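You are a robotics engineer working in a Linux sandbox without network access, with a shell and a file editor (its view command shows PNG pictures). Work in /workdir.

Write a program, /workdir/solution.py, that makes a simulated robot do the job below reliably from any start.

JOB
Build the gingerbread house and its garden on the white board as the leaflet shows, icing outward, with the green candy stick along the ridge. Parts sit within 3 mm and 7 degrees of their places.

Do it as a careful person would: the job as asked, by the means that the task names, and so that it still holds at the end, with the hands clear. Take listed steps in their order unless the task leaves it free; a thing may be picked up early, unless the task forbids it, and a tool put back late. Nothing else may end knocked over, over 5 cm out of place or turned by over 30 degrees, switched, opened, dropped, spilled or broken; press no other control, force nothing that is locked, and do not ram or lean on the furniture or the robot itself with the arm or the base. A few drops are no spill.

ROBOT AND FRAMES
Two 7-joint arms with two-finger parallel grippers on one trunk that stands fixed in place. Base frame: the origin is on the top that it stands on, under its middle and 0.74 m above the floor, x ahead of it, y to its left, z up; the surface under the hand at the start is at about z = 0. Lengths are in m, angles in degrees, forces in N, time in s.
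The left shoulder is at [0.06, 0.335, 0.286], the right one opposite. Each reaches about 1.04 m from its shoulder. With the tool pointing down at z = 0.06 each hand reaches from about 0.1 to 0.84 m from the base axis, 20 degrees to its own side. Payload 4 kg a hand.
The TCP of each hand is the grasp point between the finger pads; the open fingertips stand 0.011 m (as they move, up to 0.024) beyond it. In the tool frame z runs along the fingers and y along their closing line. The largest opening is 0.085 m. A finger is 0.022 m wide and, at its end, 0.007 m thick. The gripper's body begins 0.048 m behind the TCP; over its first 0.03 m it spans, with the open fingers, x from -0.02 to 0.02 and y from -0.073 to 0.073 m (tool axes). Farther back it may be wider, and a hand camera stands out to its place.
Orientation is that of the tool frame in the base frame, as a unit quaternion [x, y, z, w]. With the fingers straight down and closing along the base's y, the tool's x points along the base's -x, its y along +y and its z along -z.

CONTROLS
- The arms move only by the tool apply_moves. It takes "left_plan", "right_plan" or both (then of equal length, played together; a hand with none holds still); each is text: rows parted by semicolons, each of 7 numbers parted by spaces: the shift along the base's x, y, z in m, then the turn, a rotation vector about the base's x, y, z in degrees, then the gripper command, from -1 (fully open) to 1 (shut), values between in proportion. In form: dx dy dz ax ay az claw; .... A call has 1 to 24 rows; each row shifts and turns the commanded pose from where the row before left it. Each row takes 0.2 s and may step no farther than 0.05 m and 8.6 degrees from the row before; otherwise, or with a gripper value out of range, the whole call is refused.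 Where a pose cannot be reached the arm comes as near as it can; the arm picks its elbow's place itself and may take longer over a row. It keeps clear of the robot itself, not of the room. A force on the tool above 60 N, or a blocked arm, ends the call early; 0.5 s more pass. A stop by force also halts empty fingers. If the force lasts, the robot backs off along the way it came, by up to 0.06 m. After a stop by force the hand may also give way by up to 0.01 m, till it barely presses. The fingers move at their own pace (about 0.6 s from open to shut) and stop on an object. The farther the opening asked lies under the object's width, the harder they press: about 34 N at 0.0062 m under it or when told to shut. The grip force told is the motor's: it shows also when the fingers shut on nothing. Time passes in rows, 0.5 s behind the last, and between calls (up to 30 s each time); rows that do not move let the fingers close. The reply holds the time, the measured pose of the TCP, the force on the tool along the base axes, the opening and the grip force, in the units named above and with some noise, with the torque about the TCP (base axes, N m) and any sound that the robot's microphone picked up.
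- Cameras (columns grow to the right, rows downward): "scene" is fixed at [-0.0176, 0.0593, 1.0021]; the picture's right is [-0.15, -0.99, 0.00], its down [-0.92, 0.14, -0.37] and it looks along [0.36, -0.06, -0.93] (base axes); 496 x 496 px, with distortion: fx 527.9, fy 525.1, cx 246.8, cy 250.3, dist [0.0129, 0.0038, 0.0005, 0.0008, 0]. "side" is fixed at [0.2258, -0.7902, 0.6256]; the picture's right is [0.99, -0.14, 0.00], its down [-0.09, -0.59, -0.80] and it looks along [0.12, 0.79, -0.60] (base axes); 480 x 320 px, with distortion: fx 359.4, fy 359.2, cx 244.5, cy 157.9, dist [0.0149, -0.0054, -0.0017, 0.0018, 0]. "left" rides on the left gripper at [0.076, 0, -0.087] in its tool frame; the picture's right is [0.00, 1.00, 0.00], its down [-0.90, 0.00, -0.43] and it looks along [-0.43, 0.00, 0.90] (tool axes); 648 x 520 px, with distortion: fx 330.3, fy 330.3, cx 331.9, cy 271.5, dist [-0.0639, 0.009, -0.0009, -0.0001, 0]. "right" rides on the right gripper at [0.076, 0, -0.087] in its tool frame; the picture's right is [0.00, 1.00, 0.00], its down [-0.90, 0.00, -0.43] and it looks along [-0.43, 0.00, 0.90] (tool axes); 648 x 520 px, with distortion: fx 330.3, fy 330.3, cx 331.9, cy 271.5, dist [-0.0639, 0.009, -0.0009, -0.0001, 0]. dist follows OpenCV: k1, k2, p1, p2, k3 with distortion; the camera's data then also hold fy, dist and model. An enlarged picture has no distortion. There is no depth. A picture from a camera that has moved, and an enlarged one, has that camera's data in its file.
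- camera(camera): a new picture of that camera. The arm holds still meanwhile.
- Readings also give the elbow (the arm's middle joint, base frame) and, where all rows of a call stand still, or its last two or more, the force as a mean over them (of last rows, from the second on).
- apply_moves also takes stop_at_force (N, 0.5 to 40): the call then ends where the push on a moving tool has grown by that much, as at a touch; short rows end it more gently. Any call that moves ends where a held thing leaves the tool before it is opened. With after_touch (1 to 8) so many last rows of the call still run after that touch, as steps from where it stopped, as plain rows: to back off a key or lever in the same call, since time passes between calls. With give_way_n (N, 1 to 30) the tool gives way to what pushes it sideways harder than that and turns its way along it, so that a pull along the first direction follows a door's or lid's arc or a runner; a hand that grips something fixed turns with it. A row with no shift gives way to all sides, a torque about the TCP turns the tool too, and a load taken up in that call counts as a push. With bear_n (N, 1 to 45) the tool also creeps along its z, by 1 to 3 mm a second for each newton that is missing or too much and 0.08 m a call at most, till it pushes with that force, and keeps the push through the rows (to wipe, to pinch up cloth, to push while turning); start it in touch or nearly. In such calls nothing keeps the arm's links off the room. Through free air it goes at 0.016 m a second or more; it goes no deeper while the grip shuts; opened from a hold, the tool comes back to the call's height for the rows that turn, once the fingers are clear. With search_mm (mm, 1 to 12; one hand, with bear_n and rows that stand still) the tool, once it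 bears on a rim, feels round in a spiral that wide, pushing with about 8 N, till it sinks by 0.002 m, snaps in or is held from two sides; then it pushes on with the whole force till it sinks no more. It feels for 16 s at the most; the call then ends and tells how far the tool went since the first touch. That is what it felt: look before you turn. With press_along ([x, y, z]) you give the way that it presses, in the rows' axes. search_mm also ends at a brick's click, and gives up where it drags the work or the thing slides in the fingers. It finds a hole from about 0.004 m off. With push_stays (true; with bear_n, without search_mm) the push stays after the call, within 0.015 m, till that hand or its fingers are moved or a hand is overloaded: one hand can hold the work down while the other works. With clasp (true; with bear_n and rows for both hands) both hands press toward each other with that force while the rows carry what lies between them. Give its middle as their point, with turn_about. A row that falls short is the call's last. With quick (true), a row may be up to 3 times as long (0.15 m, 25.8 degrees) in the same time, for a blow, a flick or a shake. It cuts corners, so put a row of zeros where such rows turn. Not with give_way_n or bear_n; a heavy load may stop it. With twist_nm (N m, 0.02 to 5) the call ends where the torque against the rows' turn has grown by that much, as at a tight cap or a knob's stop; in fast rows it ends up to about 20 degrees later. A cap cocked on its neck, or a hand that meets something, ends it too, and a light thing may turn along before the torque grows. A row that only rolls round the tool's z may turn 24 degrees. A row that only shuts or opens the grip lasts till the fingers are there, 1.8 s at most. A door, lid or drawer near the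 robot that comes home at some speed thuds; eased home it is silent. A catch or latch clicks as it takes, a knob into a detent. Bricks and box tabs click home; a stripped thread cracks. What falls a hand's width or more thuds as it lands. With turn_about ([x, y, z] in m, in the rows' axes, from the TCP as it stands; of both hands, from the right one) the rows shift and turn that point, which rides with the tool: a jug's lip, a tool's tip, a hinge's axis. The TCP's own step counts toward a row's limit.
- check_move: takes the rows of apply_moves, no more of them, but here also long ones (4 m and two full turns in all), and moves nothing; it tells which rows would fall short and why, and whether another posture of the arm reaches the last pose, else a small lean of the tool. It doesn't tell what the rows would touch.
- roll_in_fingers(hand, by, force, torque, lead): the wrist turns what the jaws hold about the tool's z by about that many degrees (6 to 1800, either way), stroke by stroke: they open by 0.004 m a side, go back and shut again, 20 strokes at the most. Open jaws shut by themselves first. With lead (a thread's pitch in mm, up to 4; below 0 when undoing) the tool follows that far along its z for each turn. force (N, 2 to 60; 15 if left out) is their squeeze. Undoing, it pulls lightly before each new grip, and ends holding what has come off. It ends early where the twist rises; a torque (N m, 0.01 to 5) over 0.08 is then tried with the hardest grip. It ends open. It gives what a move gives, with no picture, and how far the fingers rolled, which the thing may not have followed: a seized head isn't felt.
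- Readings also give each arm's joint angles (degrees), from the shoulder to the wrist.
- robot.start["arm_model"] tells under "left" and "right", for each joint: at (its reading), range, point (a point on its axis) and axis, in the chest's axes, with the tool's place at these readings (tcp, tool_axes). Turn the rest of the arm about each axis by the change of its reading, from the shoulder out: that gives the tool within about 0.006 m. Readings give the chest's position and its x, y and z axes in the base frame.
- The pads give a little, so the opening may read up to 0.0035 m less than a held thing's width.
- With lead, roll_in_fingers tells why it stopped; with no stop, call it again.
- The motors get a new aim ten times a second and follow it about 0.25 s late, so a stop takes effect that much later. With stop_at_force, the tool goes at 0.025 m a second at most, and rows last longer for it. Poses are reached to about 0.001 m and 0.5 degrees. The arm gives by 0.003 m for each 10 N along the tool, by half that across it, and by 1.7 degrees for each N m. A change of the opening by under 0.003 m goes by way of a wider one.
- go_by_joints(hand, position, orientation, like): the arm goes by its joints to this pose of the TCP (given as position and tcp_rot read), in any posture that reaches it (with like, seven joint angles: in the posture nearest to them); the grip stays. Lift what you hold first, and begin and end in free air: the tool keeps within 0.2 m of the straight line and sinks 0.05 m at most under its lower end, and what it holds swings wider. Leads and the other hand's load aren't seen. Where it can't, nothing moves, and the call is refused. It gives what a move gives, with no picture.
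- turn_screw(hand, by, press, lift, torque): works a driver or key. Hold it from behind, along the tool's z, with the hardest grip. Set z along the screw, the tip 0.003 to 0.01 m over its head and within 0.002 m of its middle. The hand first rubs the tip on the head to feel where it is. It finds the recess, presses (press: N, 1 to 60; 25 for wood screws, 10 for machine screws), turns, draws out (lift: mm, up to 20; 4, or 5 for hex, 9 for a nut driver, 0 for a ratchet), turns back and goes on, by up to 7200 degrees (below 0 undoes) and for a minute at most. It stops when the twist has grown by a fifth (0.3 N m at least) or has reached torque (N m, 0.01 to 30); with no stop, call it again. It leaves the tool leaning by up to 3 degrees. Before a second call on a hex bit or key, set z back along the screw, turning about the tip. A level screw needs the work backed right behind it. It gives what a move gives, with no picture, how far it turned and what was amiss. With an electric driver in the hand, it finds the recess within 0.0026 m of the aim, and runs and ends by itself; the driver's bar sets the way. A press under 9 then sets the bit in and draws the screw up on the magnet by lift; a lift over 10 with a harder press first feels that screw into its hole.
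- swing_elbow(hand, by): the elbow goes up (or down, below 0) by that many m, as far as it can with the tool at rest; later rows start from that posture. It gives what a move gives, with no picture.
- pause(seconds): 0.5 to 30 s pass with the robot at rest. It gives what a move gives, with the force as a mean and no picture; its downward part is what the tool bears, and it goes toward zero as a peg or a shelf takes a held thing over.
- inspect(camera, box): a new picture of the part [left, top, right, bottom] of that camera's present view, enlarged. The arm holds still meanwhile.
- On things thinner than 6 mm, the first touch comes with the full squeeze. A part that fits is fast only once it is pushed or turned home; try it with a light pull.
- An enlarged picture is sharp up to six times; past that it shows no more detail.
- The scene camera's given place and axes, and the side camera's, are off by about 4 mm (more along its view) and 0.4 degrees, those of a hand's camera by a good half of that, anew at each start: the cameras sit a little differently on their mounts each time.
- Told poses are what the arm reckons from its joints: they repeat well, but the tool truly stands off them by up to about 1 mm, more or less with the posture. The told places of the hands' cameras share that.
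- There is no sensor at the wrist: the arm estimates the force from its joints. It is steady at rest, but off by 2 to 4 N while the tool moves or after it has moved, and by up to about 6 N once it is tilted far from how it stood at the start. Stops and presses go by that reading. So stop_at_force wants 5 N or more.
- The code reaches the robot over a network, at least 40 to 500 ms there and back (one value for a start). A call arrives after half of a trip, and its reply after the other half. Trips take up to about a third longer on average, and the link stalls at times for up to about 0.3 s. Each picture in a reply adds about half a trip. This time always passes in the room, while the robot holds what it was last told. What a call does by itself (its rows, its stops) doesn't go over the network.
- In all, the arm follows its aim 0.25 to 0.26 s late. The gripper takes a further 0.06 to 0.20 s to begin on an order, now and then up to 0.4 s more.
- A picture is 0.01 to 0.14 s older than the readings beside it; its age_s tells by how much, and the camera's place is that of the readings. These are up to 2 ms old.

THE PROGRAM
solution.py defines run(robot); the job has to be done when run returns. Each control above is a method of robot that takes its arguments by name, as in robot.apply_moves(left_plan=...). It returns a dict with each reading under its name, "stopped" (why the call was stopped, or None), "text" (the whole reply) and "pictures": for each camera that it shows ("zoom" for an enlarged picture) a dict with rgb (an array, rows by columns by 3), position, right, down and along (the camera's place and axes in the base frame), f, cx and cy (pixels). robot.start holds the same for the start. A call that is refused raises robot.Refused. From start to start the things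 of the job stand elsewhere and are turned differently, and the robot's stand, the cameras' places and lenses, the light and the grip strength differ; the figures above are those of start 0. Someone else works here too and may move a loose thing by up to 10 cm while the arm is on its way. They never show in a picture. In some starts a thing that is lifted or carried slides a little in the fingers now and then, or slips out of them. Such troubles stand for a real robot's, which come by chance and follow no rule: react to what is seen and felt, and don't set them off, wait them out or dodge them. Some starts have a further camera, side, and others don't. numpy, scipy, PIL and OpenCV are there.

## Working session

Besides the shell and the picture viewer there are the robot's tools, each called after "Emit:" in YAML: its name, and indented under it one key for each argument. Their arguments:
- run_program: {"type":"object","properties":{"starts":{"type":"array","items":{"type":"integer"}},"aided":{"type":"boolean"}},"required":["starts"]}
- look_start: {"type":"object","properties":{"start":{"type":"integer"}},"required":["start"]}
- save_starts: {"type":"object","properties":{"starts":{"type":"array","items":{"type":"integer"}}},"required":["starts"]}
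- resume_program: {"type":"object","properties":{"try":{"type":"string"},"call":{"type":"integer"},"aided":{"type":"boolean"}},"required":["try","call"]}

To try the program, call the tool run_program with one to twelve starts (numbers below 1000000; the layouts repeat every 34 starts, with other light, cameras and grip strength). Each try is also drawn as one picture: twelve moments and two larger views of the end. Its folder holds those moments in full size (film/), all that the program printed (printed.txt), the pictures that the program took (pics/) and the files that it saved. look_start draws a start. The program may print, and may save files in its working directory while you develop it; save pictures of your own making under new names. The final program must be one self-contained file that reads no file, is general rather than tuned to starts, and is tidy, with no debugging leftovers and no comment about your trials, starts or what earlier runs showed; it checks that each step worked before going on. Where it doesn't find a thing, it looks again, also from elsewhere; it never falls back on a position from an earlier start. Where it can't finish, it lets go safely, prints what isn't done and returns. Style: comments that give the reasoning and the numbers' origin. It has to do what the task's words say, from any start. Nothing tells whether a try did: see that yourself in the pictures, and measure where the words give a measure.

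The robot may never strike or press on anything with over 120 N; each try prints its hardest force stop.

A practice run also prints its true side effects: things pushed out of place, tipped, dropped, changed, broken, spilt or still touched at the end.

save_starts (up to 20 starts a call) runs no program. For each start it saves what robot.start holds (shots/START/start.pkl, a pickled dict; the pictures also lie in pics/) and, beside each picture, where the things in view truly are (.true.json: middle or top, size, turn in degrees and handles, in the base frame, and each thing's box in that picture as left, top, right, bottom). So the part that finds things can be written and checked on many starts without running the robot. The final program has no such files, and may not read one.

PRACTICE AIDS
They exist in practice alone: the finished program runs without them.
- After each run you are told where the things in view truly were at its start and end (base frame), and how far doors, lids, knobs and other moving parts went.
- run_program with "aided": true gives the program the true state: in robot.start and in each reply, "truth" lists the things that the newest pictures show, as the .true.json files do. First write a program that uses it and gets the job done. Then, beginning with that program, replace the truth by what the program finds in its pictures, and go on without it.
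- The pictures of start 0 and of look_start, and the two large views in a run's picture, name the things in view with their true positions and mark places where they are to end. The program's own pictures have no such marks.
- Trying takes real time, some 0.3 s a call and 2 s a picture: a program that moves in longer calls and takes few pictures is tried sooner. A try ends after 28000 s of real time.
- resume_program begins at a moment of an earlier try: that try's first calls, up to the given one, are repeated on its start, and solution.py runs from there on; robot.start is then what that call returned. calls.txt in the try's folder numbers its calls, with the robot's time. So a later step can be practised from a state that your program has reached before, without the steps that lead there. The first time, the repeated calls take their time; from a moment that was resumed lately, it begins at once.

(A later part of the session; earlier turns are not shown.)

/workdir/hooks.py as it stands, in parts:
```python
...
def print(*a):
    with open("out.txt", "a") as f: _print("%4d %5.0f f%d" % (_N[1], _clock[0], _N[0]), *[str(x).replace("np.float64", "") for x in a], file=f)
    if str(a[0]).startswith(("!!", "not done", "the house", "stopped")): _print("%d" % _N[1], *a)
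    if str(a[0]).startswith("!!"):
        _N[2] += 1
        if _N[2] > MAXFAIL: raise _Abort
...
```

```bash
cd /workdir && cat > t68.py <<'E'
import numpy as np, collections
for s in (104,110,102,111,116):
    R=[l.split() for l in open(f'runs/033_start{s}/exp.txt')]
    c=collections.defaultdict(lambda:[0,0,0,0])
    for i,r in enumerate(R):
        k=r[0]; a,o,d,w,f,w2,f2,s1,s2=map(float,r[1:])
        c[k][0]+=1
        c[k][1]+= f>8
        c[k][2]+= s1>0
        c[k][3]+= (w<a-0.1 or f>8 or s1>0)
    print(s,dict(sorted(c.items())))
    print('  events', [(i,)+tuple(r) for i,r in enumerate(R) if float(r[5])>8 or r[8]=='1' or r[9]=='1'][:14])
E
python t68.py; cat src/i_hands.py
```

```text
104 {'A': [54, 2, 0, 2], 'B': [55, 0, 0, 0], 'C': [61, 0, 2, 2], 'D': [48, 1, 1, 2], 'E': [64, 0, 8, 8], 'F': [48, 0, 0, 0]}
  events [(0, 'C', '30.0', '85.3', '2.50', '30.0', '0.1', '30.0', '0.1', '1', '0'), (4, 'D', '28.6', '51.2', '2.90', '28.8', '0.1', '28.8', '0.2', '1', '0'), (7, 'A', '27.2', '34.4', '1.30', '26.5', '26.4', '27.5', '1.4', '0', '0'), (11, 'E', '26.5', '48.7', '6.70', '27.3', '1.9', '27.3', '2.3', '1', '0'), (13, 'C', '26.5', '83.6', '2.60', '27.3', '1.7', '27.3', '2.2', '1', '0'), (18, 'D', '26.5', '48.1', '1.90', '25.6', '25.1', '27.5', '1.8', '0', '0'), (47, 'E', '26.5', '48.3', '6.30', '27.3', '0.4', '27.5', '0.7', '1', '0'), (55, 'E', '26.5', '49.1', '6.00', '27.3', '2.4', '27.3', '2.5', '1', '0'), (90, 'A', '26.5', '33.2', '1.20', '25.6', '25.8', '27.3', '1.7', '0', '0'), (96, 'E', '26.5', '48.1', '6.30', '27.3', '2.1', '27.3', '2.1', '1', '0'), (158, 'E', '26.5', '48.7', '5.90', '27.3', '2.2', '27.3', '2.2', '1', '0'), (210, 'E', '26.5', '49.1', '5.80', '27.5', '1.1', '27.5', '1.3', '1', '0'), (223, 'E', '26.5', '48.7', '5.60', '27.3', '1.8', '27.3',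 '2.1', '1', '0'), (261, 'E', '26.5', '49.1', '5.60', '27.3', '2.0', '27.3', '2.4', '1', '0')]
110 {'A': [48, 0, 0, 0], 'B': [55, 1, 0, 1], 'C': [55, 0, 1, 1], 'D': [58, 2, 0, 2], 'E': [60, 0, 3, 3], 'F': [54, 0, 0, 0]}
  events [(3, 'C', '30.0', '85.1', '2.30', '29.9', '0.5', '29.9', '0.6', '1', '0'), (8, 'B', '28.6', '51.3', '0.90', '27.6', '28.7', '28.8', '0.7', '0', '0'), (43, 'D', '27.2', '49.7', '2.30', '26.5', '26.0', '28.1', '2.2', '0', '0'), (59, 'E', '27.2', '49.2', '5.50', '28.1', '2.6', '28.1', '3.0', '1', '0'), (69, 'D', '27.2', '49.2', '1.70', '26.5', '26.7', '28.1', '0.7', '0', '0'), (130, 'E', '27.2', '49.7', '5.50', '28.1', '1.0', '28.1', '1.1', '1', '0'), (161, 'E', '27.2', '49.7', '5.60', '28.1', '1.7', '28.1', '1.9', '1', '0')]
102 {'A': [57, 0, 0, 0], 'B': [46, 0, 1, 1], 'C': [50, 1, 0, 1], 'D': [46, 1, 0, 1], 'E': [70, 0, 0, 2], 'F': [61, 0, 0, 0]}
  events [(0, 'D', '30.0', '52.5', '1.90', '30.3', '10.6', '30.0', '0.1', '0', '0'), (7, 'B', '27.9', '50.3', '2.10', '28.1', '0.1', '28.1', '0.3', '1', '0'), (11, 'C', '26.5', '83.3', '1.50', '25.9', '37.8', '27.4', '2.2', '0', '0')]
111 {'A': [51, 0, 0, 0], 'B': [59, 0, 0, 0], 'C': [58, 5, 1, 6], 'D': [59, 4, 0, 4], 'E': [54, 6, 4, 10], 'F': [49, 0, 0, 0]}
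  events [(16, 'E', '30.0', '52.5', '6.60', '29.6', '21.4', '31.2', '2.3', '0', '0'), (56, 'C', '30.0', '85.1', '1.90', '30.1', '20.2', '31.2', '3.1', '0', '0'), (68, 'E', '30.0', '52.0', '6.30', '31.2', '2.6', '31.2', '2.7', '1', '0'), (73, 'D', '30.0', '52.5', '1.90', '30.7', '8.2', '31.2', '2.6', '0', '0'), (88, 'C', '30.0', '85.1', '1.20', '30.4', '8.1', '31.2', '2.5', '0', '0'), (99, 'E', '30.0', '52.0', '6.50', '31.2', '2.3', '31.2', '2.5', '1', '0'), (122, 'E', '30.0', '52.0', '5.60', '30.7', '8.9', '31.2', '3.0', '0', '0'), (148, 'C', '30.0', '85.1', '1.50', '30.7', '8.3', '31.2', '3.1', '0', '0'), (178, 'D', '30.0', '52.0', '1.80', '30.7', '8.5', '31.2', '2.0', '0', '0'), (188, 'C', '30.0', '85.1', '2.60', '31.2', '2.8', '31.2', '2.8', '1', '0'), (199, 'E', '30.0', '52.0', '5.30', '30.4', '8.4', '31.2', '2.4', '0', '0'), (215, 'D', '30.0', '52.0', '1.90', '30.7', '8.3', '31.2', '2.8', '0', '0'), (217, 'D', '30.0', '52.0', '1.80', '30.7', '8.7', '31.2', '2.3', '0', '0'), (218, 'E', '30.0', '52.0', '5.70', '31.2', '2.4', '31.2', '2.0', '1', '0')]
116 {'A': [48, 0, 0, 0], 'B': [57, 0, 0, 0], 'C': [58, 0, 0, 0], 'D': [52, 2, 0, 2], 'E': [58, 0, 2, 2], 'F': [57, 0, 0, 0]}
  events [(20, 'D', '30.0', '52.0', '1.80', '30.5', '10.5', '30.5', '1.1', '0', '0'), (21, 'D', '29.3', '51.2', '1.80', '28.5', '25.9', '30.0', '0.9', '0', '0'), (271, 'E', '28.6', '50.8', '5.50', '29.5', '1.3', '29.3', '1.5', '1', '0'), (302, 'E', '28.6', '51.2', '5.80', '29.5', '1.3', '29.5', '0.7', '1', '0')]
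# ---------------------------------------------------------------- moving and looking

FINE = (2.5, 1.2, 0.7, 0.5)  # the rounds of a fit that starts within some 3 mm
COARSE = (8, 3, 1.5, 0.8, 0.5)  # and of one that starts within 15 mm


class Hands:
    """The robot's controls, with the room's model kept up to date."""

    def __init__(self, robot):
        self.robot, self.room = robot, Room(robot.start)
        self.scene, self.scene_error = None, np.eye(4)

    def call(self, control, **arguments):
        reply = getattr(self.robot, control)(**arguments)
        for arm in self.room.arms:
            if arm.name + "_position" in reply:
                arm.read(reply)
        return reply

    def watch(self, arm, alarmed):
        """Makes sure after a move that the arm still has its load. A light grip can read as none, so the camera decides."""
        part, before = arm.load, arm.load.local
        if arm.grip > 15 and part.kind not in LYING and 2 < arm.width < 2 * PLATE:
            part.flatten(arm.width - 0.25)
            arm.held_width = arm.width
        gone = arm.width < arm.held_width - 2.5
        if not gone and arm.grip < min(1.2, arm.held_grip / 2) + 0.8 * alarmed:
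            gone = self.refit([self.look(arm)], gripped(part, 3, 3), 0) < 0.6
            part.local, arm.held_grip = before, 0.0
        if gone:
            part.lose()
            arm.load = None
            raise Failed("it slipped out of the fingers")

    @staticmethod
    def plan(arm, poses):
        rows = [np.r_[step(a, b) * (0.001, 0.001, 0.001, 1, 1, 1), arm.claw] for a, b in zip(poses, poses[1:])]
        return {arm.name + "_plan": ";".join(" ".join(f"{value:.5f}" for value in row) for row in rows)}

    def play(self, arm, poses, **options):
        """Goes through the poses, a row each; tells why it stopped, if it did."""
        while len(poses) > 1:
            stopped = self.call("apply_moves", **self.plan(arm, poses[:25]), **options)["stopped"]
            alarmed = "left the tool" in (stopped or "")
            if arm.load:
                self.watch(arm, alarmed)
            if stopped and not alarmed:
                return stopped
            nearest = 1 + np.argmin([sum(apart(arm.T, T)) for T in poses[1:25]])
            poses = [arm.T] + poses[nearest:] if alarmed else poses[24:]
        return None

    def slide(self, arm, *targets, pace=20.0, **options):
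        """Goes in straight lines, pace mm a row. Steps count from the measured pose, so errors don't add up."""
        poses = [arm.T]
        for target in targets:
            start, (distance, angle) = poses[-1], apart(poses[-1], target)
            count = int(max(distance / pace, angle / 5)) + 1
            poses += [moved(start, step(start, target) * (k + 1) / count) for k in range(count)]
        return self.play(arm, poses, **options)

    def fingers(self, arm, opening):
        arm.claw = 1 - 2 * opening / 85
        self.play(arm, [arm.T, arm.T])

    def grip(self, arm, width, soft):
        """Closes on a thing this wide, and tells whether it is there. Candy is hard; gingerbread keeps a dent.

        The fingers press harder the further they are sent under the thing's width; 2 mm give about 2.5 N.
        Sent under 6 mm they come with the full squeeze, so a plate is asked for no less than 6.2 mm.
        """
        opening, gentle = arm.width, soft and width > 6.4
        for attempt in range(6):
            asked = max(width - 2 - 0.8 * attempt, 6.2) if gentle else max(width - 6, 0)
            if attempt:
                self.fingers(arm, opening)
            self.fingers(arm, asked)
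            print(" grip", width, round(asked, 1), round(arm.width, 1), arm.grip)
            if asked == 6.2 and arm.grip > 15:
                self.fingers(arm, 0)  # the plate is flattened now, and would fall out of that opening
            elif arm.width > width + 1 or gentle and arm.grip > 7.5:
                self.call("pause", seconds=2)  # now and then the fingers are late, or overshoot and come back
                print(" paused", round(arm.width, 1), arm.grip)
            if arm.grip > (2.2 if asked == 6.2 else 1.5) or not gentle:
                break
        return max(width - 5, 2) < arm.width < width + 2 and arm.grip > 1.5

    def back_off(self, arm):
        """Draws the open fingers straight back, slowly while they are beside the part."""
        self.slide(arm, arm.T @ shift(z=-10), arm.T @ shift(z=-BACK), pace=12)

    def reaches(self, arm, poses):
        """Asks the robot whether it can follow these poses from where it is."""
        chosen = [poses[k] for k in np.unique(np.linspace(0, len(poses) - 1, 25).round().astype(int))]
        try:
            return not self.call("check_move", **self.plan(arm, chosen)).get(f"{arm.name} hand would fall short")
        except self.robot.Refused:
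            return False

    def by_joints(self, arm, goal):
        """In pieces of at most 50 degrees, so that the tool stays near the way that was found free."""
        for q in np.linspace(arm.q, goal, int(np.abs(goal - arm.q).max() / 50) + 2)[1:]:
            T = arm.chain.forward(q)[0][0]
            try:
                reply = self.call("go_by_joints", hand=arm.name, position=(T[:3, 3] / 1000).tolist(),
                                  orientation=Rotation.from_matrix(T[:3, :3]).as_quat().tolist(), like=q.tolist())
            except self.robot.Refused as refusal:
                raise NoWay(f"the {arm.name} arm refused its way: {refusal}")
            if arm.load:
                self.watch(arm, bool(reply["stopped"]))
            if reply["stopped"]:
                raise Failed(f"the {arm.name} arm was stopped: {reply['stopped']}")

    def travel(self, arm, goal, opening=None):
        """Takes the arm to a posture on a free way. The other one is parked first, unless it holds something."""
        other = self.room.other(arm)
        if goal is not arm.parked and not other.load:
            self.park(other)
        if opening and opening < arm.width - 2:
            self.fingers(arm, opening)
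        way = self.room.route(arm, arm.q, goal, arm.width, arm.load, self.room.furniture() + other.boxes(other.q))

        # Rows are much faster than go_by_joints. Each leg starts and ends slowly, so no corner is cut.
        postures = [arm.q]
        for a, b in zip(way, way[1:]):
            tools = arm.chain.forward(np.linspace(a, b, 21))[0]
            distance, angle = 20 * np.max([apart(*pair) for pair in zip(tools, tools[1:])], 0)
            count = int(1.3 * max(distance / 48, angle / 8.2)) + 2
            part = np.arange(1, count + 1) / count
            postures += list(a + (part - 0.28 * np.sin(2 * np.pi * part) / (2 * np.pi))[:, None] * (b - a))
        poses = list(arm.chain.forward(np.array(postures))[0])
        if self.reaches(arm, poses):
            stopped = self.play(arm, poses)
            if stopped:
                raise Failed(f"the {arm.name} arm was stopped: {stopped}")
        else:
            for q in way[1:]:
                self.by_joints(arm, q)
        if not near(arm.T, poses[-1], 8, 3):
            raise Failed(f"the {arm.name} arm fell short")
        if opening and opening > arm.width + 1:
            self.fingers(arm, opening)

    def park(self, arm):
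        if not near(arm.T, arm.chain.forward(arm.parked)[0][0], 20, 10):
            self.travel(arm, arm.parked)

    def look(self, source, box=None):
        """A picture from an arm's camera or from a named one; enlarged, if a box is given."""
        name = source if isinstance(source, str) else source.name
        reply = self.call("camera", camera=name) if box is None else self.call("inspect", camera=name, box=box)
        view = View(reply["pictures"][name if box is None else "zoom"], source)
        if view.arm:
            source.follow(view.T)
            view.T, view.tool, view.width = view.T @ source.mount_error, source.T, source.width
        elif name == "scene":
            view.T = self.scene_error @ view.T
            self.scene = self.scene if box else view
        return view

    def closer(self, view, centre, radius):
        """An enlarged picture of a ball of this radius, by the camera that took the plain view."""
        seen = apply(inv(view.T), centre)
        half = np.minimum(view.f * radius / seen[2] * view.size / view.size[1], view.size / 2)
        middle = np.clip(view.pixels(seen), half, view.size - half)
        return self.look(view.source, [int(value) for value in np.r_[middle - half, middle + half]])

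    def visit(self, arms, points, distance, tilts=(0, 15, 30), **wishes):
        """A picture of the points from the camera of one of these arms."""
        options = [(cost, arm, q) for arm in arms
                   for cost, q in self.room.viewpoints(arm, points, distance, tilts, **wishes)[:3]]
        for _, arm, q in sorted(options, key=lambda option: option[0]):
            try:
                self.travel(arm, q)
                return self.look(arm)
            except NoWay as trouble:
                print(trouble)
        raise NoWay("no arm finds a place to look from")

    def fit(self, views, loose, widths, shaky=(), sigma=(), bare=False):
        """Fits things to the views and leaves them where they fit best.

        loose lists a thing, a frame on its base, and how far it may shift along and turn about that
        frame's axes (sigmas). The shaky views share an error of their pose, of about sigma; that is fitted
        too, by the finger pads in them. What stands on a thing counts with it, unless that is fitted bare.
        """
        things, known = [thing for thing, _, _ in loose], self.room.known()
        tracked = things + [t for t in known if t.base in things and t not in things and not bare]
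        rest = [t for t in known if t not in tracked]
        before = [thing.local for thing in things]
        grippers = [[(shape(v.width), v.tool) for shape in (finger_pads, finger_bodies)] if v.arm else [] for v in views]
        for view, bodies in zip(views, grippers):
            bodies += [(gripper_shape(arm.width), arm.T) for arm in self.room.arms if arm.load and arm is not view.arm]

        def scene(x, k):
            for i, (thing, frame, _) in enumerate(loose):
                thing.local = frame @ small(x[6 * i:6 * i + 6]) @ inv(frame) @ before[i]
            seen = inv(views[k].T @ small(x[-6:]) if views[k] in shaky else views[k].T)
            bodies = [(t.shape, t.T) for t in tracked] + grippers[k] + [(t.shape, t.T) for t in rest]
            return [(shape, seen @ T) for shape, T in bodies] + [(self.room.backdrop, seen)]

        sigmas = np.maximum(np.concatenate([s for _, _, s in loose] + [sigma]), 1e-3)
        fit = Fit(views, scene, len(tracked) + bool(shaky), sigmas, widths)
        scene(fit.x, 0)
        fit.of = {thing: fit.support(k) for k, thing in enumerate(tracked)}
        for view in shaky:
            view.T = view.T @ small(fit.x[-6:])
        return fit

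    def refit(self, views, loose, least, widths=FINE, **options):
        """Fits one thing and tells how well the pictures support it. Under least, it is left as it was."""
        thing, before = loose[0], loose[0].local
        share, length = self.fit(views, [loose], widths, **options).of[thing]
        support = share * min(length / 25, 1)  # a few stray millimetres of edge prove nothing
        print("  refit", thing.kind, round(share, 2), round(length), step(before, thing.local).round(1))
        if support < least:
            thing.local = before
        return support
```

```bash
cd /workdir && cat src/k_job.py
```

```text
# ---------------------------------------------------------------- the job

def faces_camera(part):
    """Whether this is a plate that is held across, by its side edges; the hand's camera then sees its face."""
    return part.kind not in LYING and abs(part.local[1, 0]) > 0.7


def sidesteps(part, seat):
    """Where a part is tried in turn, off its aim in its own axes. The chamfers catch it from about 1.5 mm away."""
    if part.kind in LYING:
        rings = arc(0, 0, 2.2, 0, 600, 6) + arc(0, 0, 4.2, 0, 1296, 10) if seat.depth > 10 else []
        return [(0, 0, 0)] + [(x, y, 0) for x, y in rings]
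    if part.kind == "roof" and seat.base == "board":
        return [(0, 0, 0), (0, 0, 1.5), (0, 0, -1.5), (1.2, 0, 0), (-1.2, 0, 0), (0, 0, 3)]
    return [(0, 0, 0), (0, 0.8, 0), (0, -0.8, 0)]


class Job(Survey):

    def take(self, part, stop):
        """Grips the part where it stands or lies, or in the other hand, and frees it."""
        arm, grasp, holder = stop.arm, stop.grasp, part.base if part.base in self.room.arms else None
        if not holder:
            part.put(stop.T, part.base)
        self.travel(arm, stop.before, grasp.opening(True))
        view = self.look(arm)
        if part.base and not holder:
            self.locate(part.base, view, bare=not any(part.seat in seats for seats in STEPS))
        seated = part.seat and part.base and (part.kind in LYING or any(near(part.local, T, 1.5, 3) for T in part.seat.poses))
        least = 0.25 if seated else 0.55  # gingerbread hardly stands out from a rack's wood
        if self.refit([view], slotted(part) if seated else adrift(part, 2, 1), least, FINE if seated else COARSE) < least:
            if not holder:
                part.lose()
            raise Failed("it isn't where it was")
        target = part.T @ grasp.T
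        if not near(arm.T @ shift(z=BACK), target, 12, 12):
            raise Failed("it lies differently than it seemed from afar")
        stopped = (self.slide(arm, target @ shift(z=8 - BACK), target @ shift(z=-6), pace=5, stop_at_force=10)
                   or self.slide(arm, target, pace=3, stop_at_force=10))
        print(" at", step(arm.T, target).round(1))
        if stopped or not near(arm.T, target, 3, 2.5):
            self.back_off(arm)
            raise Failed(f"the fingers didn't get there: {stopped}")
        if not self.grip(arm, part.thickness if grasp.width == 2 * PLATE else grasp.width, part.kind not in LYING):
            closed = arm.width
            self.fingers(arm, grasp.opening(True))
            self.back_off(arm)
            raise Failed(f"the fingers closed to {closed:.1f} mm")

        # The pads square the part and centre it.
        out, error = self.room.way_out(part.seat), step(inv(grasp.T), inv(arm.T) @ part.T)
        part.local, part.base, part.seat = moved(inv(grasp.T), error * (1, 0, 1, 0, 1, 0)), arm, None
        arm.load, arm.held_width, arm.held_grip = part, arm.width, arm.grip
        part.done, part.slid, part.false_alarms = False, not seated, 0
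        if holder:
            holder.load = None
            self.fingers(holder, holder.held_width + 8)
            self.back_off(holder)
        elif self.slide(arm, shift(*out) @ arm.T, pace=5, stop_at_force=20):
            arm.load = None
            part.lose()
            self.fingers(arm, grasp.opening(False))
            self.back_off(arm)
            raise Failed("it doesn't come free")

    def slide_of(self, arm, view):
        """Measures how far a plate that faces the hand's camera has slid along its height, and takes that into account."""
        part, before, tries = arm.load, arm.load.local, []
        for slide in (0, 5, -5, 10, -10):
            part.local = before @ shift(z=slide)
            support, length = self.fit([view], [(part, part.local @ shift(z=18), (0.2, 0.6, 3, 3, 0.5, 1))], FINE).of[part]
            tries.append((support, part.local) if length > 50 or slide else (1, before))  # the gable may hide it
            if tries[-1][0] > 0.94:
                break
        support, found = max(tries, key=lambda item: item[0])
        distance, part.slid = apart(before, found)[0], support < 0.86 - 0.15 * part.false_alarms
        part.local = before if part.slid or distance < 1.5 else found
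        print(" slide", round(support, 2), round(length), step(np.eye(4), inv(before) @ found).round(1))
        return np.inf if part.slid else distance

    def still_held(self, arm, view, allowed):
        """Whether the hand's own camera shows the part in the fingers as expected, within allowed mm.

        Mostly it sees the part edge on, or from above; that tells of a slide, but doesn't measure it.
        """
        part, before, candy = arm.load, arm.load.local, arm.load.kind in LYING
        if faces_camera(part):
            return self.slide_of(arm, view) < np.inf
        support, length = self.fit([view], [gripped(part, 1, 2.5 if candy else 1)], FINE).of[part]
        pads = shift(z=15)
        distance, angle = apart(pads, part.local @ inv(before) @ pads)
        allowed += candy + part.false_alarms
        part.local = before
        part.slid = length > 20 and (support < 0.6 - 0.2 * part.false_alarms or distance > allowed
                                     or angle > allowed * (4 if candy or arm.held_width > 20 else 1.3))
        print(" held", round(support, 2), round(length), round(distance, 1), round(angle, 1), part.slid)
        return not part.slid

    def measure_load(self, arm):
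        """Holds the part up to the scene camera, which measures it from the side against a finger."""
        part, before = arm.load, arm.load.local
        for q in self.room.showings(arm, self.scene)[:30:10]:
            self.travel(arm, q)
            own = self.look(arm)
            side = self.closer(self.scene, apply(part.T, part.shape.middle), part.shape.radius + 35)
            side.arm, side.tool, side.width = arm, arm.T, arm.width
            fingers = self.fit([side], [], COARSE, [side], (5, 5, 3, 0.05, 0.05, 0.2)).support()
            print("  fingers", np.round(fingers, 2))
            for _ in range(2):
                self.refit([side, own], gripped(part, 5, 8), 0, COARSE[:3])
            if fingers[0] > 0.6 and self.refit([side, own], gripped(part, 1, 1), 0, FINE, shaky=[side],
                                               sigma=(1, 1, 2, 0, 0, 0.2)) > 0.75:
                middle = shift(*part.shape.middle)
                part.slid, part.false_alarms = False, (part.false_alarms + 1) * near(before @ middle, part.local @ middle, 1.5, 3)
                print(" measured", step(before @ shift(*part.shape.middle), part.local @ shift(*part.shape.middle)).round(1))
                return
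            part.local = before
        raise Failed("it can't be made out in the fingers")

    def aim(self, part, stop, height=0.0, aside=(0, 0, 0)):
        """The tool's pose that holds the part this high over its seat, and aside of it in the part's own axes."""
        over = self.room.frame(stop.seat) @ shift(*-height * stop.seat.way) @ stop.release
        return over @ stop.place @ shift(*aside) @ inv(part.local)

    def shortfall(self, part, stop):
        """How far the part has still to go into its seat; a roof is measured at its holes."""
        point = vec(0, 0, 36.7 * (part.kind == "roof"))
        way = self.room.frame(stop.seat)[:3, :3] @ stop.seat.way
        return (apply(self.aim(part, stop) @ part.local, point) - apply(part.T, point)) @ way

    def line_up(self, part, stop, aside):
        """Brings the part to 2 mm before its seat. The arm stops up to 1 mm off; each step takes out what the last one left."""
        way = self.room.frame(stop.seat)[:3, :3] @ stop.seat.way
        for height in (9, 5.5, 2, 4, 2):
            target = self.aim(part, stop, stop.seat.depth + height, aside)
            if self.slide(stop.arm, target, pace=3, stop_at_force=7) or not near(stop.arm.T, target, 3, 2.5):
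                print("  early stop", height)
                return False
            miss = step(part.T, target @ part.local)[:3]
            if height == 2 and np.linalg.norm(np.cross(miss, way)) < 0.5:
                break
        print("  line", np.round(aside, 1), miss.round(1))
        return True

    def push(self, part, stop, aside):
        """Lowers the part from there, and tells whether it went home.

        Gingerbread is held so lightly that it slides in the fingers when it meets a rim, and the hand goes on.
        """
        arm, seat = stop.arm, stop.seat
        if faces_camera(part):
            # The fingers are close to the foot here, so it must not slide far: a first push only tries the slot.
            self.slide(arm, self.aim(part, stop, seat.depth - 4 - stop.release[2, 3], aside), pace=2.5, stop_at_force=7)
            if self.slide_of(arm, self.look(arm)) > 2:
                return False
        self.slide(arm, self.aim(part, stop, -1, aside), pace=2.5 if seat.depth < 30 else 4, stop_at_force=7)
        view, short = self.look(arm), self.shortfall(part, stop)
        print(" in", round(short, 1), step(arm.T, self.aim(part, stop)).round(1))
        if part.kind == "roof" and seat.base == "board":
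            # A roof that lies on the lugs only rocks between the pads; the view tells its gap to 0.6 mm.
            held = part.local
            self.locate(self.room.things["board"], view)
            support = self.refit([view], (part, pose(held[:3, :3], (0, 0, 15)), (1, 0.3, 1, 2, 1, 1)), 0)
            short, part.local = self.shortfall(part, stop), held
            print("  gap", round(short, 1))
            return support > 0.6 and short < 1.5
        return self.still_held(arm, view, 3.5) and self.shortfall(part, stop) < 3 + 2 * faces_camera(part)

    def insert(self, part, stop, view):
        """Puts the part into its seat; after a miss it is tried a little to the side. Tells whether it is fully home."""
        arm, seat, asides = stop.arm, stop.seat, sidesteps(part, stop.seat)
        fingers, fixed = Solids(gripper_boxes(arm.width + 4)), Solids(self.room.furniture())
        for _ in asides:
            if not self.still_held(arm, view, 1.6):
                raise Failed("it has slid in the fingers")
            aside = asides[part.misses % len(asides)]
            gap, gap_aside = (fingers.gaps(self.aim(part, stop, 0, a) @ fingers.T, fixed)[0] for a in ((0, 0, 0), aside))
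            if gap < -1.5 or not near(arm.T, self.aim(part, stop, seat.depth + HOVER), 30, 25):
                raise Failed("it has shifted too far in the fingers")
            if gap_aside > min(gap - 1, 2.5):
                if self.line_up(part, stop, aside) and self.push(part, stop, aside):
                    return True
                # Halfway down a cross slot it can't fall any more, and mostly drops home once it is let go.
                if seat.depth > 50 and self.shortfall(part, stop) < 35:
                    return False
                way = self.room.frame(seat)[:3, :3] @ seat.way
                self.slide(arm, shift(*way * (self.shortfall(part, stop) - seat.depth - HOVER)) @ arm.T, pace=5)
                view = self.look(arm)
                # Seen edge on, the slide of an upright plate can't be ruled out.
                part.slid |= part.kind not in LYING and part.kind != "roof" and not faces_camera(part)
            part.misses += 1
            if part.slid:
                break
        raise Failed("it didn't go in")

    def leave(self, part, stop):
        arm, seat, base = stop.arm, stop.seat, self.room.things.get(stop.seat.base)
        self.travel(arm, stop.before)
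        view = self.look(arm)
        if base:
            self.locate(base, view, bare=stop.place[2, 3] <= 0 and seat.depth < 30)
        home = self.insert(part, stop, view)
        arm.load, part.local, part.base, part.seat, part.slid, part.misses = None, stop.place, base, seat, False, 0
        self.fingers(arm, stop.grasp.opening(False))
        self.back_off(arm)
        self.verify(part, self.look(arm), home)

    def verify(self, part, view, went_home):
        """Makes sure that a part which was let go sits in its seat; from further sides, while that isn't clear."""
        place, base, middle = part.local, part.base, shift(*part.shape.middle)
        views = [self.align(view, base) if base else view]

        def sits():
            """The job allows 3 mm and 7 degrees. Sideways the seat holds the part; there, more is an error of sight."""
            error = step(place @ middle, part.local @ middle)
            free = place[:3, 2] if part.kind == "stick" else part.seat.way
            print(" verify", len(views), error.round(1))
            return abs(error[:3] @ free) < 2.4 and np.linalg.norm(error[:3]) < 3.8 and np.linalg.norm(error[3:]) < 6

        least = 0.8 if base is self.room.things["board"] else 0.3  # gingerbread hardly stands out from a rack's wood
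        if not (base and went_home and self.refit(views, slotted(part), least) > least and sits()):
            for _ in range(2):
                part.local, normal, last = place, part.T[:3, 0 if part.kind == "stick" else 1], views[-1].T[:3, 2]
                view = self.visit(self.room.arms, outline_points(part), 210, OBLIQUE + (0, 15, 30), without=[part],
                                  liking=lambda sight: (0.5 + 0.5 * np.abs(sight @ normal)) * (1 - (sight @ last).clip(0) ** 4))
                views.append(self.align(view, base) if base else view)
                tries = []
                for height in (0, 10, 30):
                    part.local = shift(*-part.seat.way * height) @ place
                    tries.append((self.refit(views, adrift(part, 3, 4), 0, COARSE if tries else FINE), part.local))
                    if tries[-1][0] > 0.9:
                        break
                support, part.local = max(tries, key=lambda item: item[0])
                if support > 0.8:
                    break
            if support < 0.6:
                part.local = place
                part.lose()
                raise Failed("it isn't where it was let go")
        if sits():
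            part.done = any(part.seat in seats for seats in STEPS)
            if part.kind not in LYING:
                part.local = place

    def install(self, seat, parts):
        """Fills the seat with one of the parts. After any trouble, it plans anew from what is then known."""
        room, surprised = self.room, False
        parts = [part for part in parts if not part.done]
        for _ in range(14):
            stop = None
            try:
                for arm in room.arms:
                    if arm.load and arm.load.slid:
                        self.measure_load(arm)
                if surprised or all(part.lost for part in parts):
                    self.look_over()
                if all(part.lost for part in parts):
                    self.find(parts[0])
                cost, part, stops = room.choose([part for part in parts if not part.lost], seat)
                print("plan", seat.name, round(cost, 1), [(s.task, s.arm.name, s.seat and s.seat.name) for s in stops][1:],
                      stops[0].grasp.width, stops[0].grasp.T[:3, 2].round(2), apply(stops[0].grasp.T, vec(0, 0, 24)).round())
                parts, surprised = [part], False
                for stop in stops:
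                    if stop.task == "take":
                        self.take(part, stop)
                    elif stop.task == "offer":
                        self.travel(stop.arm, stop.before)
                    elif stop.task == "leave":
                        self.leave(part, stop)
                    if stop.task == "leave" or part.slid:
                        break
                if part.done:
                    return True
            except Failed as trouble:
                print(f"!! {seat.name}: {trouble}")
                if isinstance(trouble, NoWay) and surprised:
                    return False
                surprised = not parts[0].slid
                if stop and surprised and not parts[0].lost:
                    room.setbacks.append((stop.arm, stop.T @ stop.grasp.T))
        return False

    def review(self):
        """Looks at the whole board from two sides; later steps could have disturbed what was built before."""
        board, parts = self.room.things["board"], [part for part in self.room.parts if part.done]
        points, seen = np.array([apply(p.T, p.shape.middle) for p in parts]), {}
        for side in (1, -1):
            best = board.T[:3, :3] @ unit(vec(0.5 * side, 0.6, -1))
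            view = self.visit(self.room.arms, points, 280, (-15, 0, 15, 30, 45, 60), without=parts,
                              liking=lambda sight: (sight @ best).clip(0) ** 3)
            self.locate(board, view)
            fit = self.fit([view], [standing(board, 0.5)], FINE[2:])
            for part in parts:
                share, length = fit.of[part]
                if length > 30 and share >= seen.get(part, (0, None))[0]:
                    seen[part] = share, view
            print("review", [(p.kind[:6], round(fit.of[p][0], 2), round(fit.of[p][1])) for p in parts])
        for part, (share, view) in seen.items():
            if share < 0.5:
                part.done = False
                self.verify(part, view, True)

    def put_down(self, arm):
        """Leaves what the arm holds where it is safe: in an opening of a rack, or just over a free spot of the table."""
        room, part = self.room, arm.load
        held = [Grasp(inv(part.local), arm.held_width, 0)]
        seats = [seat for seat in room.spare_seats(part) if seat.base not in ("board", None)]
        for spot in room.free_spots(part):
            poses = [T @ pose(part.T[:3, :3], (0, 0, 0)) @ shift(*-part.shape.middle) for T in spun(spot, 8)]
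            seats.append(Seat("the table", part.kind, [shift(z=-apply(T, part.shape.corners)[:, 2].min()) @ T for T in poses],
                              0, releases=[shift(z=2), shift(z=15)], base=None))
        for seat in seats:
            for _, (stop,) in sorted(room.placings(part, seat, seat.poses, held), key=lambda plan: plan[0])[:2]:
                try:
                    self.leave(part, stop)
                except Failed as trouble:
                    print(f"putting the {part.kind} down: {trouble}")
                if not arm.load:
                    return

    def open_seats(self):
        filled = [part.seat for part in self.room.parts if part.done]
        return [left for seats in STEPS for left in [[seat for seat in seats if seat not in filled]] if left]

    def build(self):
        """Takes the leaflet's steps in their order; a step that fails ends the job, since later ones rest on it."""
        for _ in range(2):
            for seats in self.open_seats():
                for seat, parts in self.room.order(seats):
                    if not self.install(seat, parts):
                        return
            try:
                self.review()
            except Failed as trouble:
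                print(f"checking the house: {trouble}")
            if not self.open_seats():
                return

    def clear(self):
        """Empties the hands and takes them away."""
        for arm in sorted(self.room.arms, key=lambda arm: arm.T[2, 3]):
            try:
                if arm.load:
                    self.put_down(arm)
                self.park(arm)
            except Failed as trouble:
                print(f"clearing the {arm.name} hand: {trouble}")


def run(robot):
    job = Job(robot)
    try:
        job.survey()
        job.build()
    except Failed as trouble:
        print(f"stopped: {trouble}")
    job.clear()
    left = [seat.name for seats in job.open_seats() for seat in seats]
    print("not done: " + ", ".join(left) if left else "the house and its garden are built")
```

```bash
cd /workdir && cat src/g_kit.py src/j_survey.py
```

```text
# ---------------------------------------------------------------- where the parts go, and how they can be held

class Seat:
    """A place for a part on a base (None: the table): its poses there (more than one if it is symmetric),
    for how many mm it is guided on its way in, and that way. releases tell how far off its place it may
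    be let go, to settle by its own weight; the first is the best."""

    def __init__(self, name, kind, poses, depth, way=(0, 0, -1), releases=(np.eye(4),), base="board"):
        self.name, self.kind, self.poses, self.depth = name, kind, poses, depth
        self.way, self.releases, self.base = vec(*way), releases, base


def spun(T, count):
    return [T @ turn(z=360 * k / count) for k in range(count)]


HOUSE = shift(-25, 25)  # the middle of the house on the board
HOLE_DEPTH = 15
HOVER = 22  # a part is lined up this far before the point where its seat begins to guide it
HALF_IN = (np.eye(4), shift(z=5))  # a plate that is half way in its slot drops home by itself


def roof_seat(name, yaw):
    # The lugs are centred 54 mm down the slope, and the holes 36.7 mm over the roof's lower edge.
    slope = HOUSE @ turn(z=yaw) @ SLOPE
    lying = pose(vec((0, 0, -1), (1, 0, 0), (0, -1, 0)), (54 + 36.7, 0, PLATE))
    # Once the other roof is on, the lower finger has to stay above that one. The roof is then let go resting on
    # the gables' eaves, 79.2 mm down the slope, with its upper edge raised and the lugs half way in its holes.
    raised = slope @ shift(79.2 - 0.6) @ turn(y=12.5) @ shift(-79.2) @ inv(slope)
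    return Seat(name, "roof", [slope @ lying], 10, -slope[:3, 2], (np.eye(4), raised))


# The stick lies in the groove between the roofs' upper edges, where there is no room for the fingers.
RIDGE = [HOUSE @ flat(0, 0, yaw, 111.5) @ turn(y=-90) @ shift(z=-65) for yaw in (90, -90)]

# The leaflet's steps in their order, in the board's frame; the front of the house looks along -y.
STEPS = [
    [Seat("left wall", "wall", [flat(-65, 25, -90)], 10), Seat("right wall", "wall", [flat(15, 25, 90)], 10)],
    [Seat("window gable", "window gable", [flat(-25, 70, 180)], 59),
     Seat("door gable", "door gable", [flat(-25, -20, 0)], 59)],
    [Seat("door", "door", [flat(-25, -30, 0)], 10, releases=HALF_IN)],
    [Seat("tabbed tree half", "tabbed tree", spun(shift(85, 35), 2), 10)],
    [Seat("pointed tree half", "pointed tree", spun(flat(85, 35, 90), 2), 62)],
    [roof_seat("left roof", 180), roof_seat("right roof", 0)],
    [Seat("candy stick", "stick", RIDGE, 2, releases=[shift(z=4.5)])],
    [Seat("left fence", "fence", spun(shift(-79, -82), 2), 10),
     Seat("right fence", "fence", spun(shift(29, -82), 2), 10)],
    [Seat("left cane", "cane", [flat(-55, -58, 180, -HOLE_DEPTH)], HOLE_DEPTH),
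     Seat("right cane", "cane", [flat(5, -58, 0, -HOLE_DEPTH)], HOLE_DEPTH),
     Seat("lollipop", "lollipop", spun(shift(95, -60, -HOLE_DEPTH), 12), HOLE_DEPTH)],
]

ROUND = ("stick", "lollipop")  # their turn about their own axis means nothing
# How the candy lies on a level surface; the lollipop rests on its head and the end of its stick.
LYING = {"stick": [shift(65, 0, 5.5) @ turn(y=-90)], "lollipop": [shift(40, 0, 2.5) @ turn(y=-81)],
         "cane": [shift(50, 0, 4) @ turn(y=-90) @ turn(z=roll) for roll in (90, -90)]}


def rack_seat(rack, kind, T):
    return Seat(f"its place in the {rack}", kind, [T], 18 if kind in LYING else 11, base=rack)


def openings_for(kind):
    """The slots and holes in which a part of this kind can stand."""
    corners, seats = SHAPES[kind].corners, []
    bottom = corners[:, 2].min()
    foot = np.abs(corners[corners[:, 2] < bottom + 5, 0]).max()
    for base in SLOTS:
        if kind in LYING:
            depth = HOLE_DEPTH if base == "board" else 18
            seats += [Seat(f"a hole of the {base}", kind, spun(shift(x, y, -depth), 8), depth, base=base)
                      for x, y, radius in HOLES[base] if 0 < radius - foot < 1]
        else:
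            seats += [Seat(f"a slot of the {base}", kind, spun(flat(x, y, yaw, 0 if bottom < -5 else -11), 2), 11,
                           releases=HALF_IN, base=base) for x, y, yaw, half in SLOTS[base] if half > foot]
    return seats


class Grasp:
    """The tool's pose in a part's frame, the part's width there, and how much less it is liked than the best."""

    def __init__(self, T, width, cost):
        self.T, self.width, self.cost = T, width, cost

    def opening(self, picking):
        return min(self.width + (6 if not picking else 20 if self.width > 31 else 11), 85)


def grasps(middle, closing, angle, width, cost, beyond=10):
    """Fingers closing along the part's x or y, leaning by angle from its z, with their tips this far
    beyond middle. The camera can be on either side."""
    lean = turn(y=angle) if closing == "y" else turn(x=angle) @ turn(z=90)
    T = shift(*middle) @ lean @ DOWN @ shift(z=beyond - finger_tip(width))
    return [Grasp(T @ turn(z=yaw), width, cost) for yaw in (0, 180)]


def fan(middle, closing, angles, width, cost=0.0, beyond=10):
    """Upright is best: the arm reaches that most easily, and the pads then square the part's weight."""
    return [g for a in angles for g in grasps(middle, closing, a, width, cost + abs(a) / 50, beyond)]


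def kit_grasps():
    leans, thick = (0, 15, -15, 30, -30, 45, -45, 60, -60), 2 * PLATE
    gables = fan((0, 0, 85), "y", leans, thick)
    for side in (1, -1):
        gables += fan((15 * side, 0, 72), "y", (30 * side, 45 * side, 60 * side), thick, 0.2)
    # No finger fits between the door and its gable, so the door goes in held by its two side edges.
    doors = fan((0, 0, 33), "y", leans, thick) + fan((0, 0, 22), "x", (0, -15, -30, -45), 32, 0.5, 4)
    for angle, z in ((15, 7), (17, 7), (22, 8), (30, 10)):
        # The pads' nearest corners end 2.2 mm before the gable, which hides the door from a camera on its side.
        before, over = grasps((0, 4.5 - 11 * np.cos(np.radians(angle)), z), "x", angle, 32, angle / 50, 0)
        over.cost += 2
        doors += [before, over]
    # The fingers must not reach the roofs beside the stick: their lowest corner is 5 mm under its axis.
    sticks = []
    for angle in (35, 45, 55, 70, 90):
        c, s = np.cos(np.radians(angle)), np.sin(np.radians(angle))
        sticks += grasps((0, 0, 78), "y", angle, 11, abs(angle - 50) / 40, (5 - 11 * c) / s)
    # The pads square a lollipop's stick, while its head can pivot between them. They stay 1 mm from the head,
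    # and 1.5 mm over the table that it lies on.
    lollipops = []
    for angle, twist in itertools.product((30, 45, 60, 75, 90, 105, 120, 135), (0, 35, -35)):
        lollipops += [Grasp(shift(z=67) @ turn(x=twist) @ g.T, 26, 1.5 + abs(twist) / 70)
                      for g in grasps((0, 0, 0), "y", angle, 26, 0, 5)]
    for angle, z, beyond in ((45, 31, 1), (52, 35, 2), (60, 38, 3), (68, 40, 4.5), (80, 41, 6), (120, 35, 6), (150, 20, 6)):
        lollipops += grasps((0, 0, z), "y", angle, 5, abs(angle - 60) / 30, beyond)
    # The roof leaves no room for a finger behind a cane, so it goes in held across its hook. The pads then
    # reach only 6 mm past its middle, which keeps them 8 mm from the roof.
    canes = fan((10, 0, 70), "y", leans, 8) + fan((0, 0, 33), "y", (-60, -80), 8, 0, 3)
    for side in (1, -1):
        for angle, beyond in ((5, 8), (10, 8), (20, 8), (30, 7), (45, 6)):
            middle = apply(shift(11, 0, 63.5) @ turn(x=angle * side), vec(0, -5 * side, 0))
            canes += grasps(middle, "x", angle * side, 30.4, 0.3 + angle / 50, beyond)
        # These leave 1.2 mm between the fingers and a table that the cane lies on.
        canes += [g for angle, beyond in ((45, -4.8), (60, -1.7), (90, 2.8))
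                  for g in grasps((11, 0, 63), "x", angle * side, 30.4, 1.8, beyond)]
    return {
        # Off its middle, a wall leaves room for the knuckles beside the peak of the gable behind it.
        "wall": [g for x in (0, 26, -26) for g in fan((x, 0, 49), "y", leans, thick, abs(x) / 80)],
        "door gable": gables, "window gable": gables, "door": doors,
        "roof": fan((0, 0, 76), "y", leans + (24, -24), thick),
        "stick": sticks, "lollipop": lollipops,
        # Off its middle, a fence leaves room for the fingers' links beside the roof.
        "fence": ([g for x, z in ((0, 22), (14, 26), (-14, 26)) for g in fan((x, 0, z), "y", leans, thick, abs(x) / 40)]
                  + fan((0, 0, 22), "x", (0, 20, -20, 35, -35), 56, 1.0, 8)),
        "tabbed tree": fan((0, 0, 48), "y", leans, thick),
        # The fingers come down onto the other half, which is 62 mm high.
        "pointed tree": (fan((0, 0, 64), "y", (0,), thick, 0, 0) + fan((0, 0, 65.5), "y", (15, -15), thick, 0.2, 0)
                         + fan((0, 0, 67.5), "y", (30, -30), thick, 0.4, 0)),
        "cane": canes,
    }


GRASPS = kit_grasps()
# ---------------------------------------------------------------- finding the things

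def standing(thing, spread):
    """A thing on the table, for fit: it may be off by spread mm. The arm errs by 0.5 mm and 0.1 degrees."""
    return thing, thing.local, (spread, spread, 0.6, 0.1, 0.1, spread / 4)


def adrift(part, distance, angle):
    """A part that may be off in any direction."""
    return part, part.local @ shift(*part.shape.middle), (distance,) * 3 + (angle,) * 3


def slotted(part):
    """A part in a slot or hole: 0.5 mm of play lets it shift and lean a little."""
    if part.kind in LYING and abs(part.T[2, 2]) < 0.7:  # nothing holds the stick lengthwise on the ridge
        return part, part.local @ shift(*part.shape.middle), (0.5, 0.5, 2.0, 0.5, 0.5, 0)
    if part.kind in LYING:
        return part, part.local, (0.4, 0.4, 0.2, 2.0, 2.0, 8.0 * (part.kind == "cane"))
    return part, part.local, (0.4, 0.4, 0.5 if part.kind == "roof" else 0.1, 1.0, 0.1, 0.5)


def gripped(part, distance, angle):
    """A part between the pads: it can slide along them and turn about their closing line. Held by its
    narrow or round sides, it can also rock."""
    closing, rocking = np.abs(part.local[1, :3]), 3.0 if part.base.held_width > 20 else 0.15
    return (part, pose(part.local[:3, :3], (0, 0, 15)),
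            np.r_[0.15 + distance * (1 - closing), rocking + angle * closing])


def outline_points(thing):
    """A dozen points on a thing, to tell how much of it is in sight."""
    corners = thing.shape.corners
    return apply(thing.T, corners[np.linspace(0, len(corners) - 1, 12).astype(int)])


OBLIQUE = (-45, -30, -15, 45, 60, 75)  # tilts of the hand that give a view from 30 to 60 degrees off the vertical


class Survey(Hands):

    def search(self, view):
        pole = [(vec(-15 - 0.14 * z, 0, z), 70 if z < 120 else 25) for z in range(40, 700, 15)]
        return Search(view, pole + [s for arm in self.room.arms if arm is not view.arm for s in arm.spheres()])

    def spot(self, search, thing, last=None):
        """Puts the thing where it fits the picture best, and tells how well; 1 is enough to be sure of it.

        If its last pose is given, it is looked for within the 10 cm by which someone may have moved it.
        """
        leaflet, found = thing.kind == "leaflet", [(0.0, thing.T)]

        def allowed(places):
            yaw = np.radians(places[:, 2])
            normals = np.c_[0.866 * np.sin(yaw), -0.866 * np.cos(yaw), np.full(len(yaw), 0.5)]
            seen = (unit(search.view.T[:3, 3] - places * (1, 1, 0)) * normals).sum(1) > (0.45 if leaflet else -1)
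            if last is None:
                return seen
            return seen & (np.linalg.norm(places[:, :2] - last[:2, 3], axis=1) < 140) & (np.cos(yaw - np.radians(yaw_of(last))) > 0.3)

        for score, place in search.best(probes_for(thing, self.room.on(thing)), 30 if leaflet else 20, 5, allowed):
            thing.put(flat(*place, REST_HEIGHT[thing.kind]))
            support = self.fit([search.view], [standing(thing, 20)], (5, 5, 3, 2, 1)).support()[0]
            found.append((score + 0.5 * support if leaflet else (score + 2 * support) / 2.3, thing.T))
        merit, T = max(found, key=lambda item: item[0])
        thing.put(T)
        return merit

    def overviews(self, distance):
        """Pictures of the table, for as long as more are wanted: the scene camera's, then the hands' from above."""
        for arm in sorted(self.room.arms, key=lambda arm: arm.T[2, 3]):
            if arm.T[2, 3] < 220 and self.reaches(arm, [arm.T, shift(z=70) @ arm.T]):
                self.slide(arm, shift(z=70) @ arm.T)
            self.park(arm)
        yield self.look("scene")
        for x, y in ((420, 0), (300, 350), (300, -350), (120, 150), (120, -150)):
            try:
                yield self.visit(self.room.arms, vec((x, y, 0)), distance, without=self.room.known())
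            except NoWay as trouble:
                print(trouble)

    def find_furniture(self):
        room, away = self.room, flat(5000, 0, 0)
        for kind in ("board", "large rack", "small rack", "leaflet"):
            room.things[kind] = thing = Thing(kind, away)
            room.parts += [Thing(part, T, thing, rack_seat(kind, part, T)) for part, T in RACK_PLACES.get(kind, [])]
        best = {thing: (0.0, away) for thing in room.things.values()}
        for view in self.overviews(560):
            search = self.search(view)
            for thing in sorted(best, key=lambda thing: best[thing][0] < 1):
                if best[thing][0] < 1:
                    best[thing] = max(best[thing], (self.spot(search, thing), thing.T), key=lambda item: item[0])
                    thing.put(best[thing][1])
                    print("found", thing.kind, round(best[thing][0], 2), thing.T[:2, 3].round(), round(yaw_of(thing.T)))
                if best[thing][0] >= 1:
                    search.cover([thing] + room.on(thing))
            if min(merit for merit, _ in best.values()) >= 1:
                return
        for thing, (merit, _) in best.items():
            if merit < 0.6:
                raise Failed(f"the {thing.kind} can't be found")

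    def examine(self, arms, base):
        """Measures the board or a rack from close above. From afar, it looks much the same from both ends."""
        for _ in range(3):
            view, tries = self.visit(arms, base.T[None, :3, 3], 300, without=self.room.parts), []
            for T in spun(base.T, 2):
                base.put(T)
                tries.append((self.fit([view], [standing(base, 10)], (8, 5, 3) + FINE).support()[0], base.T))
            print("examine", base.kind, [round(m, 2) for m, _ in tries])
            support, T = max(tries, key=lambda item: item[0])
            base.put(T)
            if support > 0.65:
                return view
            self.spot(self.search(view), base)
        raise Failed(f"the {base.kind} can't be made out")

    def survey(self):
        room = self.room
        rise = {arm: max(380 - arm.T[2, 3], 0) for arm in room.arms}
        plans = [self.plan(arm, [shift(z=z) @ arm.T for z in np.linspace(0, rise[arm], 6)]) for arm in room.arms]
        self.call("apply_moves", **plans[0], **plans[1])
        self.find_furniture()
        room.unknown = []

        # Each hand looks at the board and at the nearer rack, which also tells how its camera sits.
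        board, racks = room.things["board"], [room.things["large rack"], room.things["small rack"]]
        if sum(np.linalg.norm(a.chain.shoulder - r.T[:3, 3]) - np.linalg.norm(a.chain.shoulder - o.T[:3, 3])
               for a, r, o in zip(room.arms, racks, racks[::-1])) > 0:
            racks.reverse()
        for arm, rack in zip(room.arms, racks):
            views = [self.examine([arm], base) for base in (board, rack)]
            # A hand's camera sits about 2 mm and 0.25 degrees off its told place.
            fit = self.fit(views, [standing(board, 5), standing(rack, 5)], (5, 3) + FINE, views, (2, 2, 2, 0.3, 0.3, 0.3))
            arm.mount_error = small(fit.x[-6:])
            print("calibrated", arm.name, fit.x[-6:].round(2), np.round([fit.of[board][0], fit.of[rack][0]], 2))
        # What the hands have measured shows the scene camera's error, which is twice that.
        loose = [standing(base, 1) for base in [board] + racks] + [standing(room.things["leaflet"], 15)]
        told = self.scene.T
        fit = self.fit([self.scene], loose, (8, 5, 3, 2, 1), [self.scene], (5, 5, 8, 0.5, 0.5, 0.5))
        self.scene_error = self.scene.T @ inv(told)
        print("scene", fit.x[-6:].round(1), [round(fit.of[t][0], 2) for t in room.things.values()], fit.x[[0, 1, 6, 7, 12, 13, 18, 19]].round(1))
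        lollipop = Thing("lollipop", np.eye(4))
        lollipop.lose()
        room.parts.append(lollipop)
        self.find_lollipop(lollipop, next(self.overviews(0)))

    def look_over(self):
        """Clears the scene camera's view, and finds again whatever of the board, racks and leaflet was moved."""
        search, strays = self.search(next(self.overviews(0))), []
        for thing in self.room.things.values():
            old = thing.T
            staying = self.fit([search.view], [standing(thing, 4)], COARSE[1:-1]).support()[0]
            self.spot(search, thing, old)
            support = self.fit([search.view], [standing(thing, 1)], COARSE[2:-1]).support()[0]
            print("over", thing.kind, round(staying, 2), round(support, 2), np.round(apart(old, thing.T)))
            if support > staying - 0.03 and not near(old, thing.T, *((25, 8) if thing.kind == "leaflet" else (9, 3))):
                strays.append(thing)
            else:
                thing.put(old)
        for thing in strays:
            if thing.kind != "leaflet":
                view = self.visit(self.room.arms, thing.T[None, :3, 3], 300, without=self.room.parts)
                self.refit([view], standing(thing, 8), 0.6, COARSE)

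    def locate(self, base, view, bare=False):
        """Measures the board or a rack anew in a hand's view; the arms' errors differ by 3 mm between postures.

        The parts on it help to find it, but lean a little; its openings are best measured bare.
        """
        if self.refit([view], standing(base, 3), 0.7, COARSE) < 0.7:
            raise Failed(f"the {base.kind} isn't where it was")
        if bare:
            self.refit([view], standing(base, 1), 0.7, FINE[1:], bare=True)

    def align(self, view, base):
        """Corrects the view's pose by the board or rack in it, so that it can be used together with others."""
        before = base.local
        self.refit([view], (base, before, (2.5, 2.5, 2, 0.3, 0.3, 0.6)), 0.6, COARSE)
        correction, base.local = before @ inv(base.local), before
        view.T, view.tool = correction @ view.T, correction @ view.tool
        return view

    def find_lollipop(self, part, view):
        """Finds the yellow head, on the table or on a rack, and then the white stick that leaves it."""
        search = self.search(view)
        for pixel, area in search.blobs("yellow")[:3]:
            base = next((t for t in self.room.things.values() if t.kind != "leaflet" and
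                         (np.abs(apply(inv(t.T), view.on_level(pixel, t.T[2, 3] + 13))[:2]) < t.shape.corners.max(0)[:2]).all()), None)
            head = view.on_level(pixel, 13 + (base.T[2, 3] if base else 0))
            if not 0.1 < area / (np.pi * (13 * view.f / apply(inv(view.T), head)[2]) ** 2) < 1.6:
                continue
            if view.f / apply(inv(view.T), head)[2] < 1:
                return self.find_lollipop(part, self.closer(view, head, 110))
            poses = [shift(*head) @ turn(z=yaw) @ turn(y=-tilt) @ shift(z=-67)
                     for tilt in (81, 180) for yaw in range(0, 360, 3)]
            stick = grid([0], [0], range(2, 50, 3))
            along = np.array([apply(T, stick) for T in poses])
            sideways = unit(np.cross(along[:, -1] - along[:, 0], along[:, 0] - view.T[:3, 3]))[:, None]
            light = [np.log(view.colours(view.project(along + d * sideways))[..., 2] + 8) for d in (0, -6, 6)]
            ridge = (light[0] - np.maximum(light[1], light[2])).clip(-0.1, 0.3).mean(1)
            part.put(poses[ridge.argmax()])
            fit = self.fit([view], [(part, shift(*head), (3, 3, 1, 2, 2, 3))], (3, 1.5, 0.8, 0.5))
            print("lollipop", head.round(), ridge.max().round(2), part.T[:3, 2].round(2), fit.x.round(1), np.round(fit.of[part], 2))
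            if fit.of[part][0] > 0.5:
                part.lost = False
                return True
        return False

    def find(self, part):
        if part.kind == "lollipop":
            for view in self.overviews(450):
                if self.find_lollipop(part, view):
                    return
        self.fit([self.closer(self.scene, part.T[:3, 3] * (1, 1, 0), 250)], [standing(self.room.things["board"], 0.01)], (1,))
        raise NoWay("it can't be found")
```

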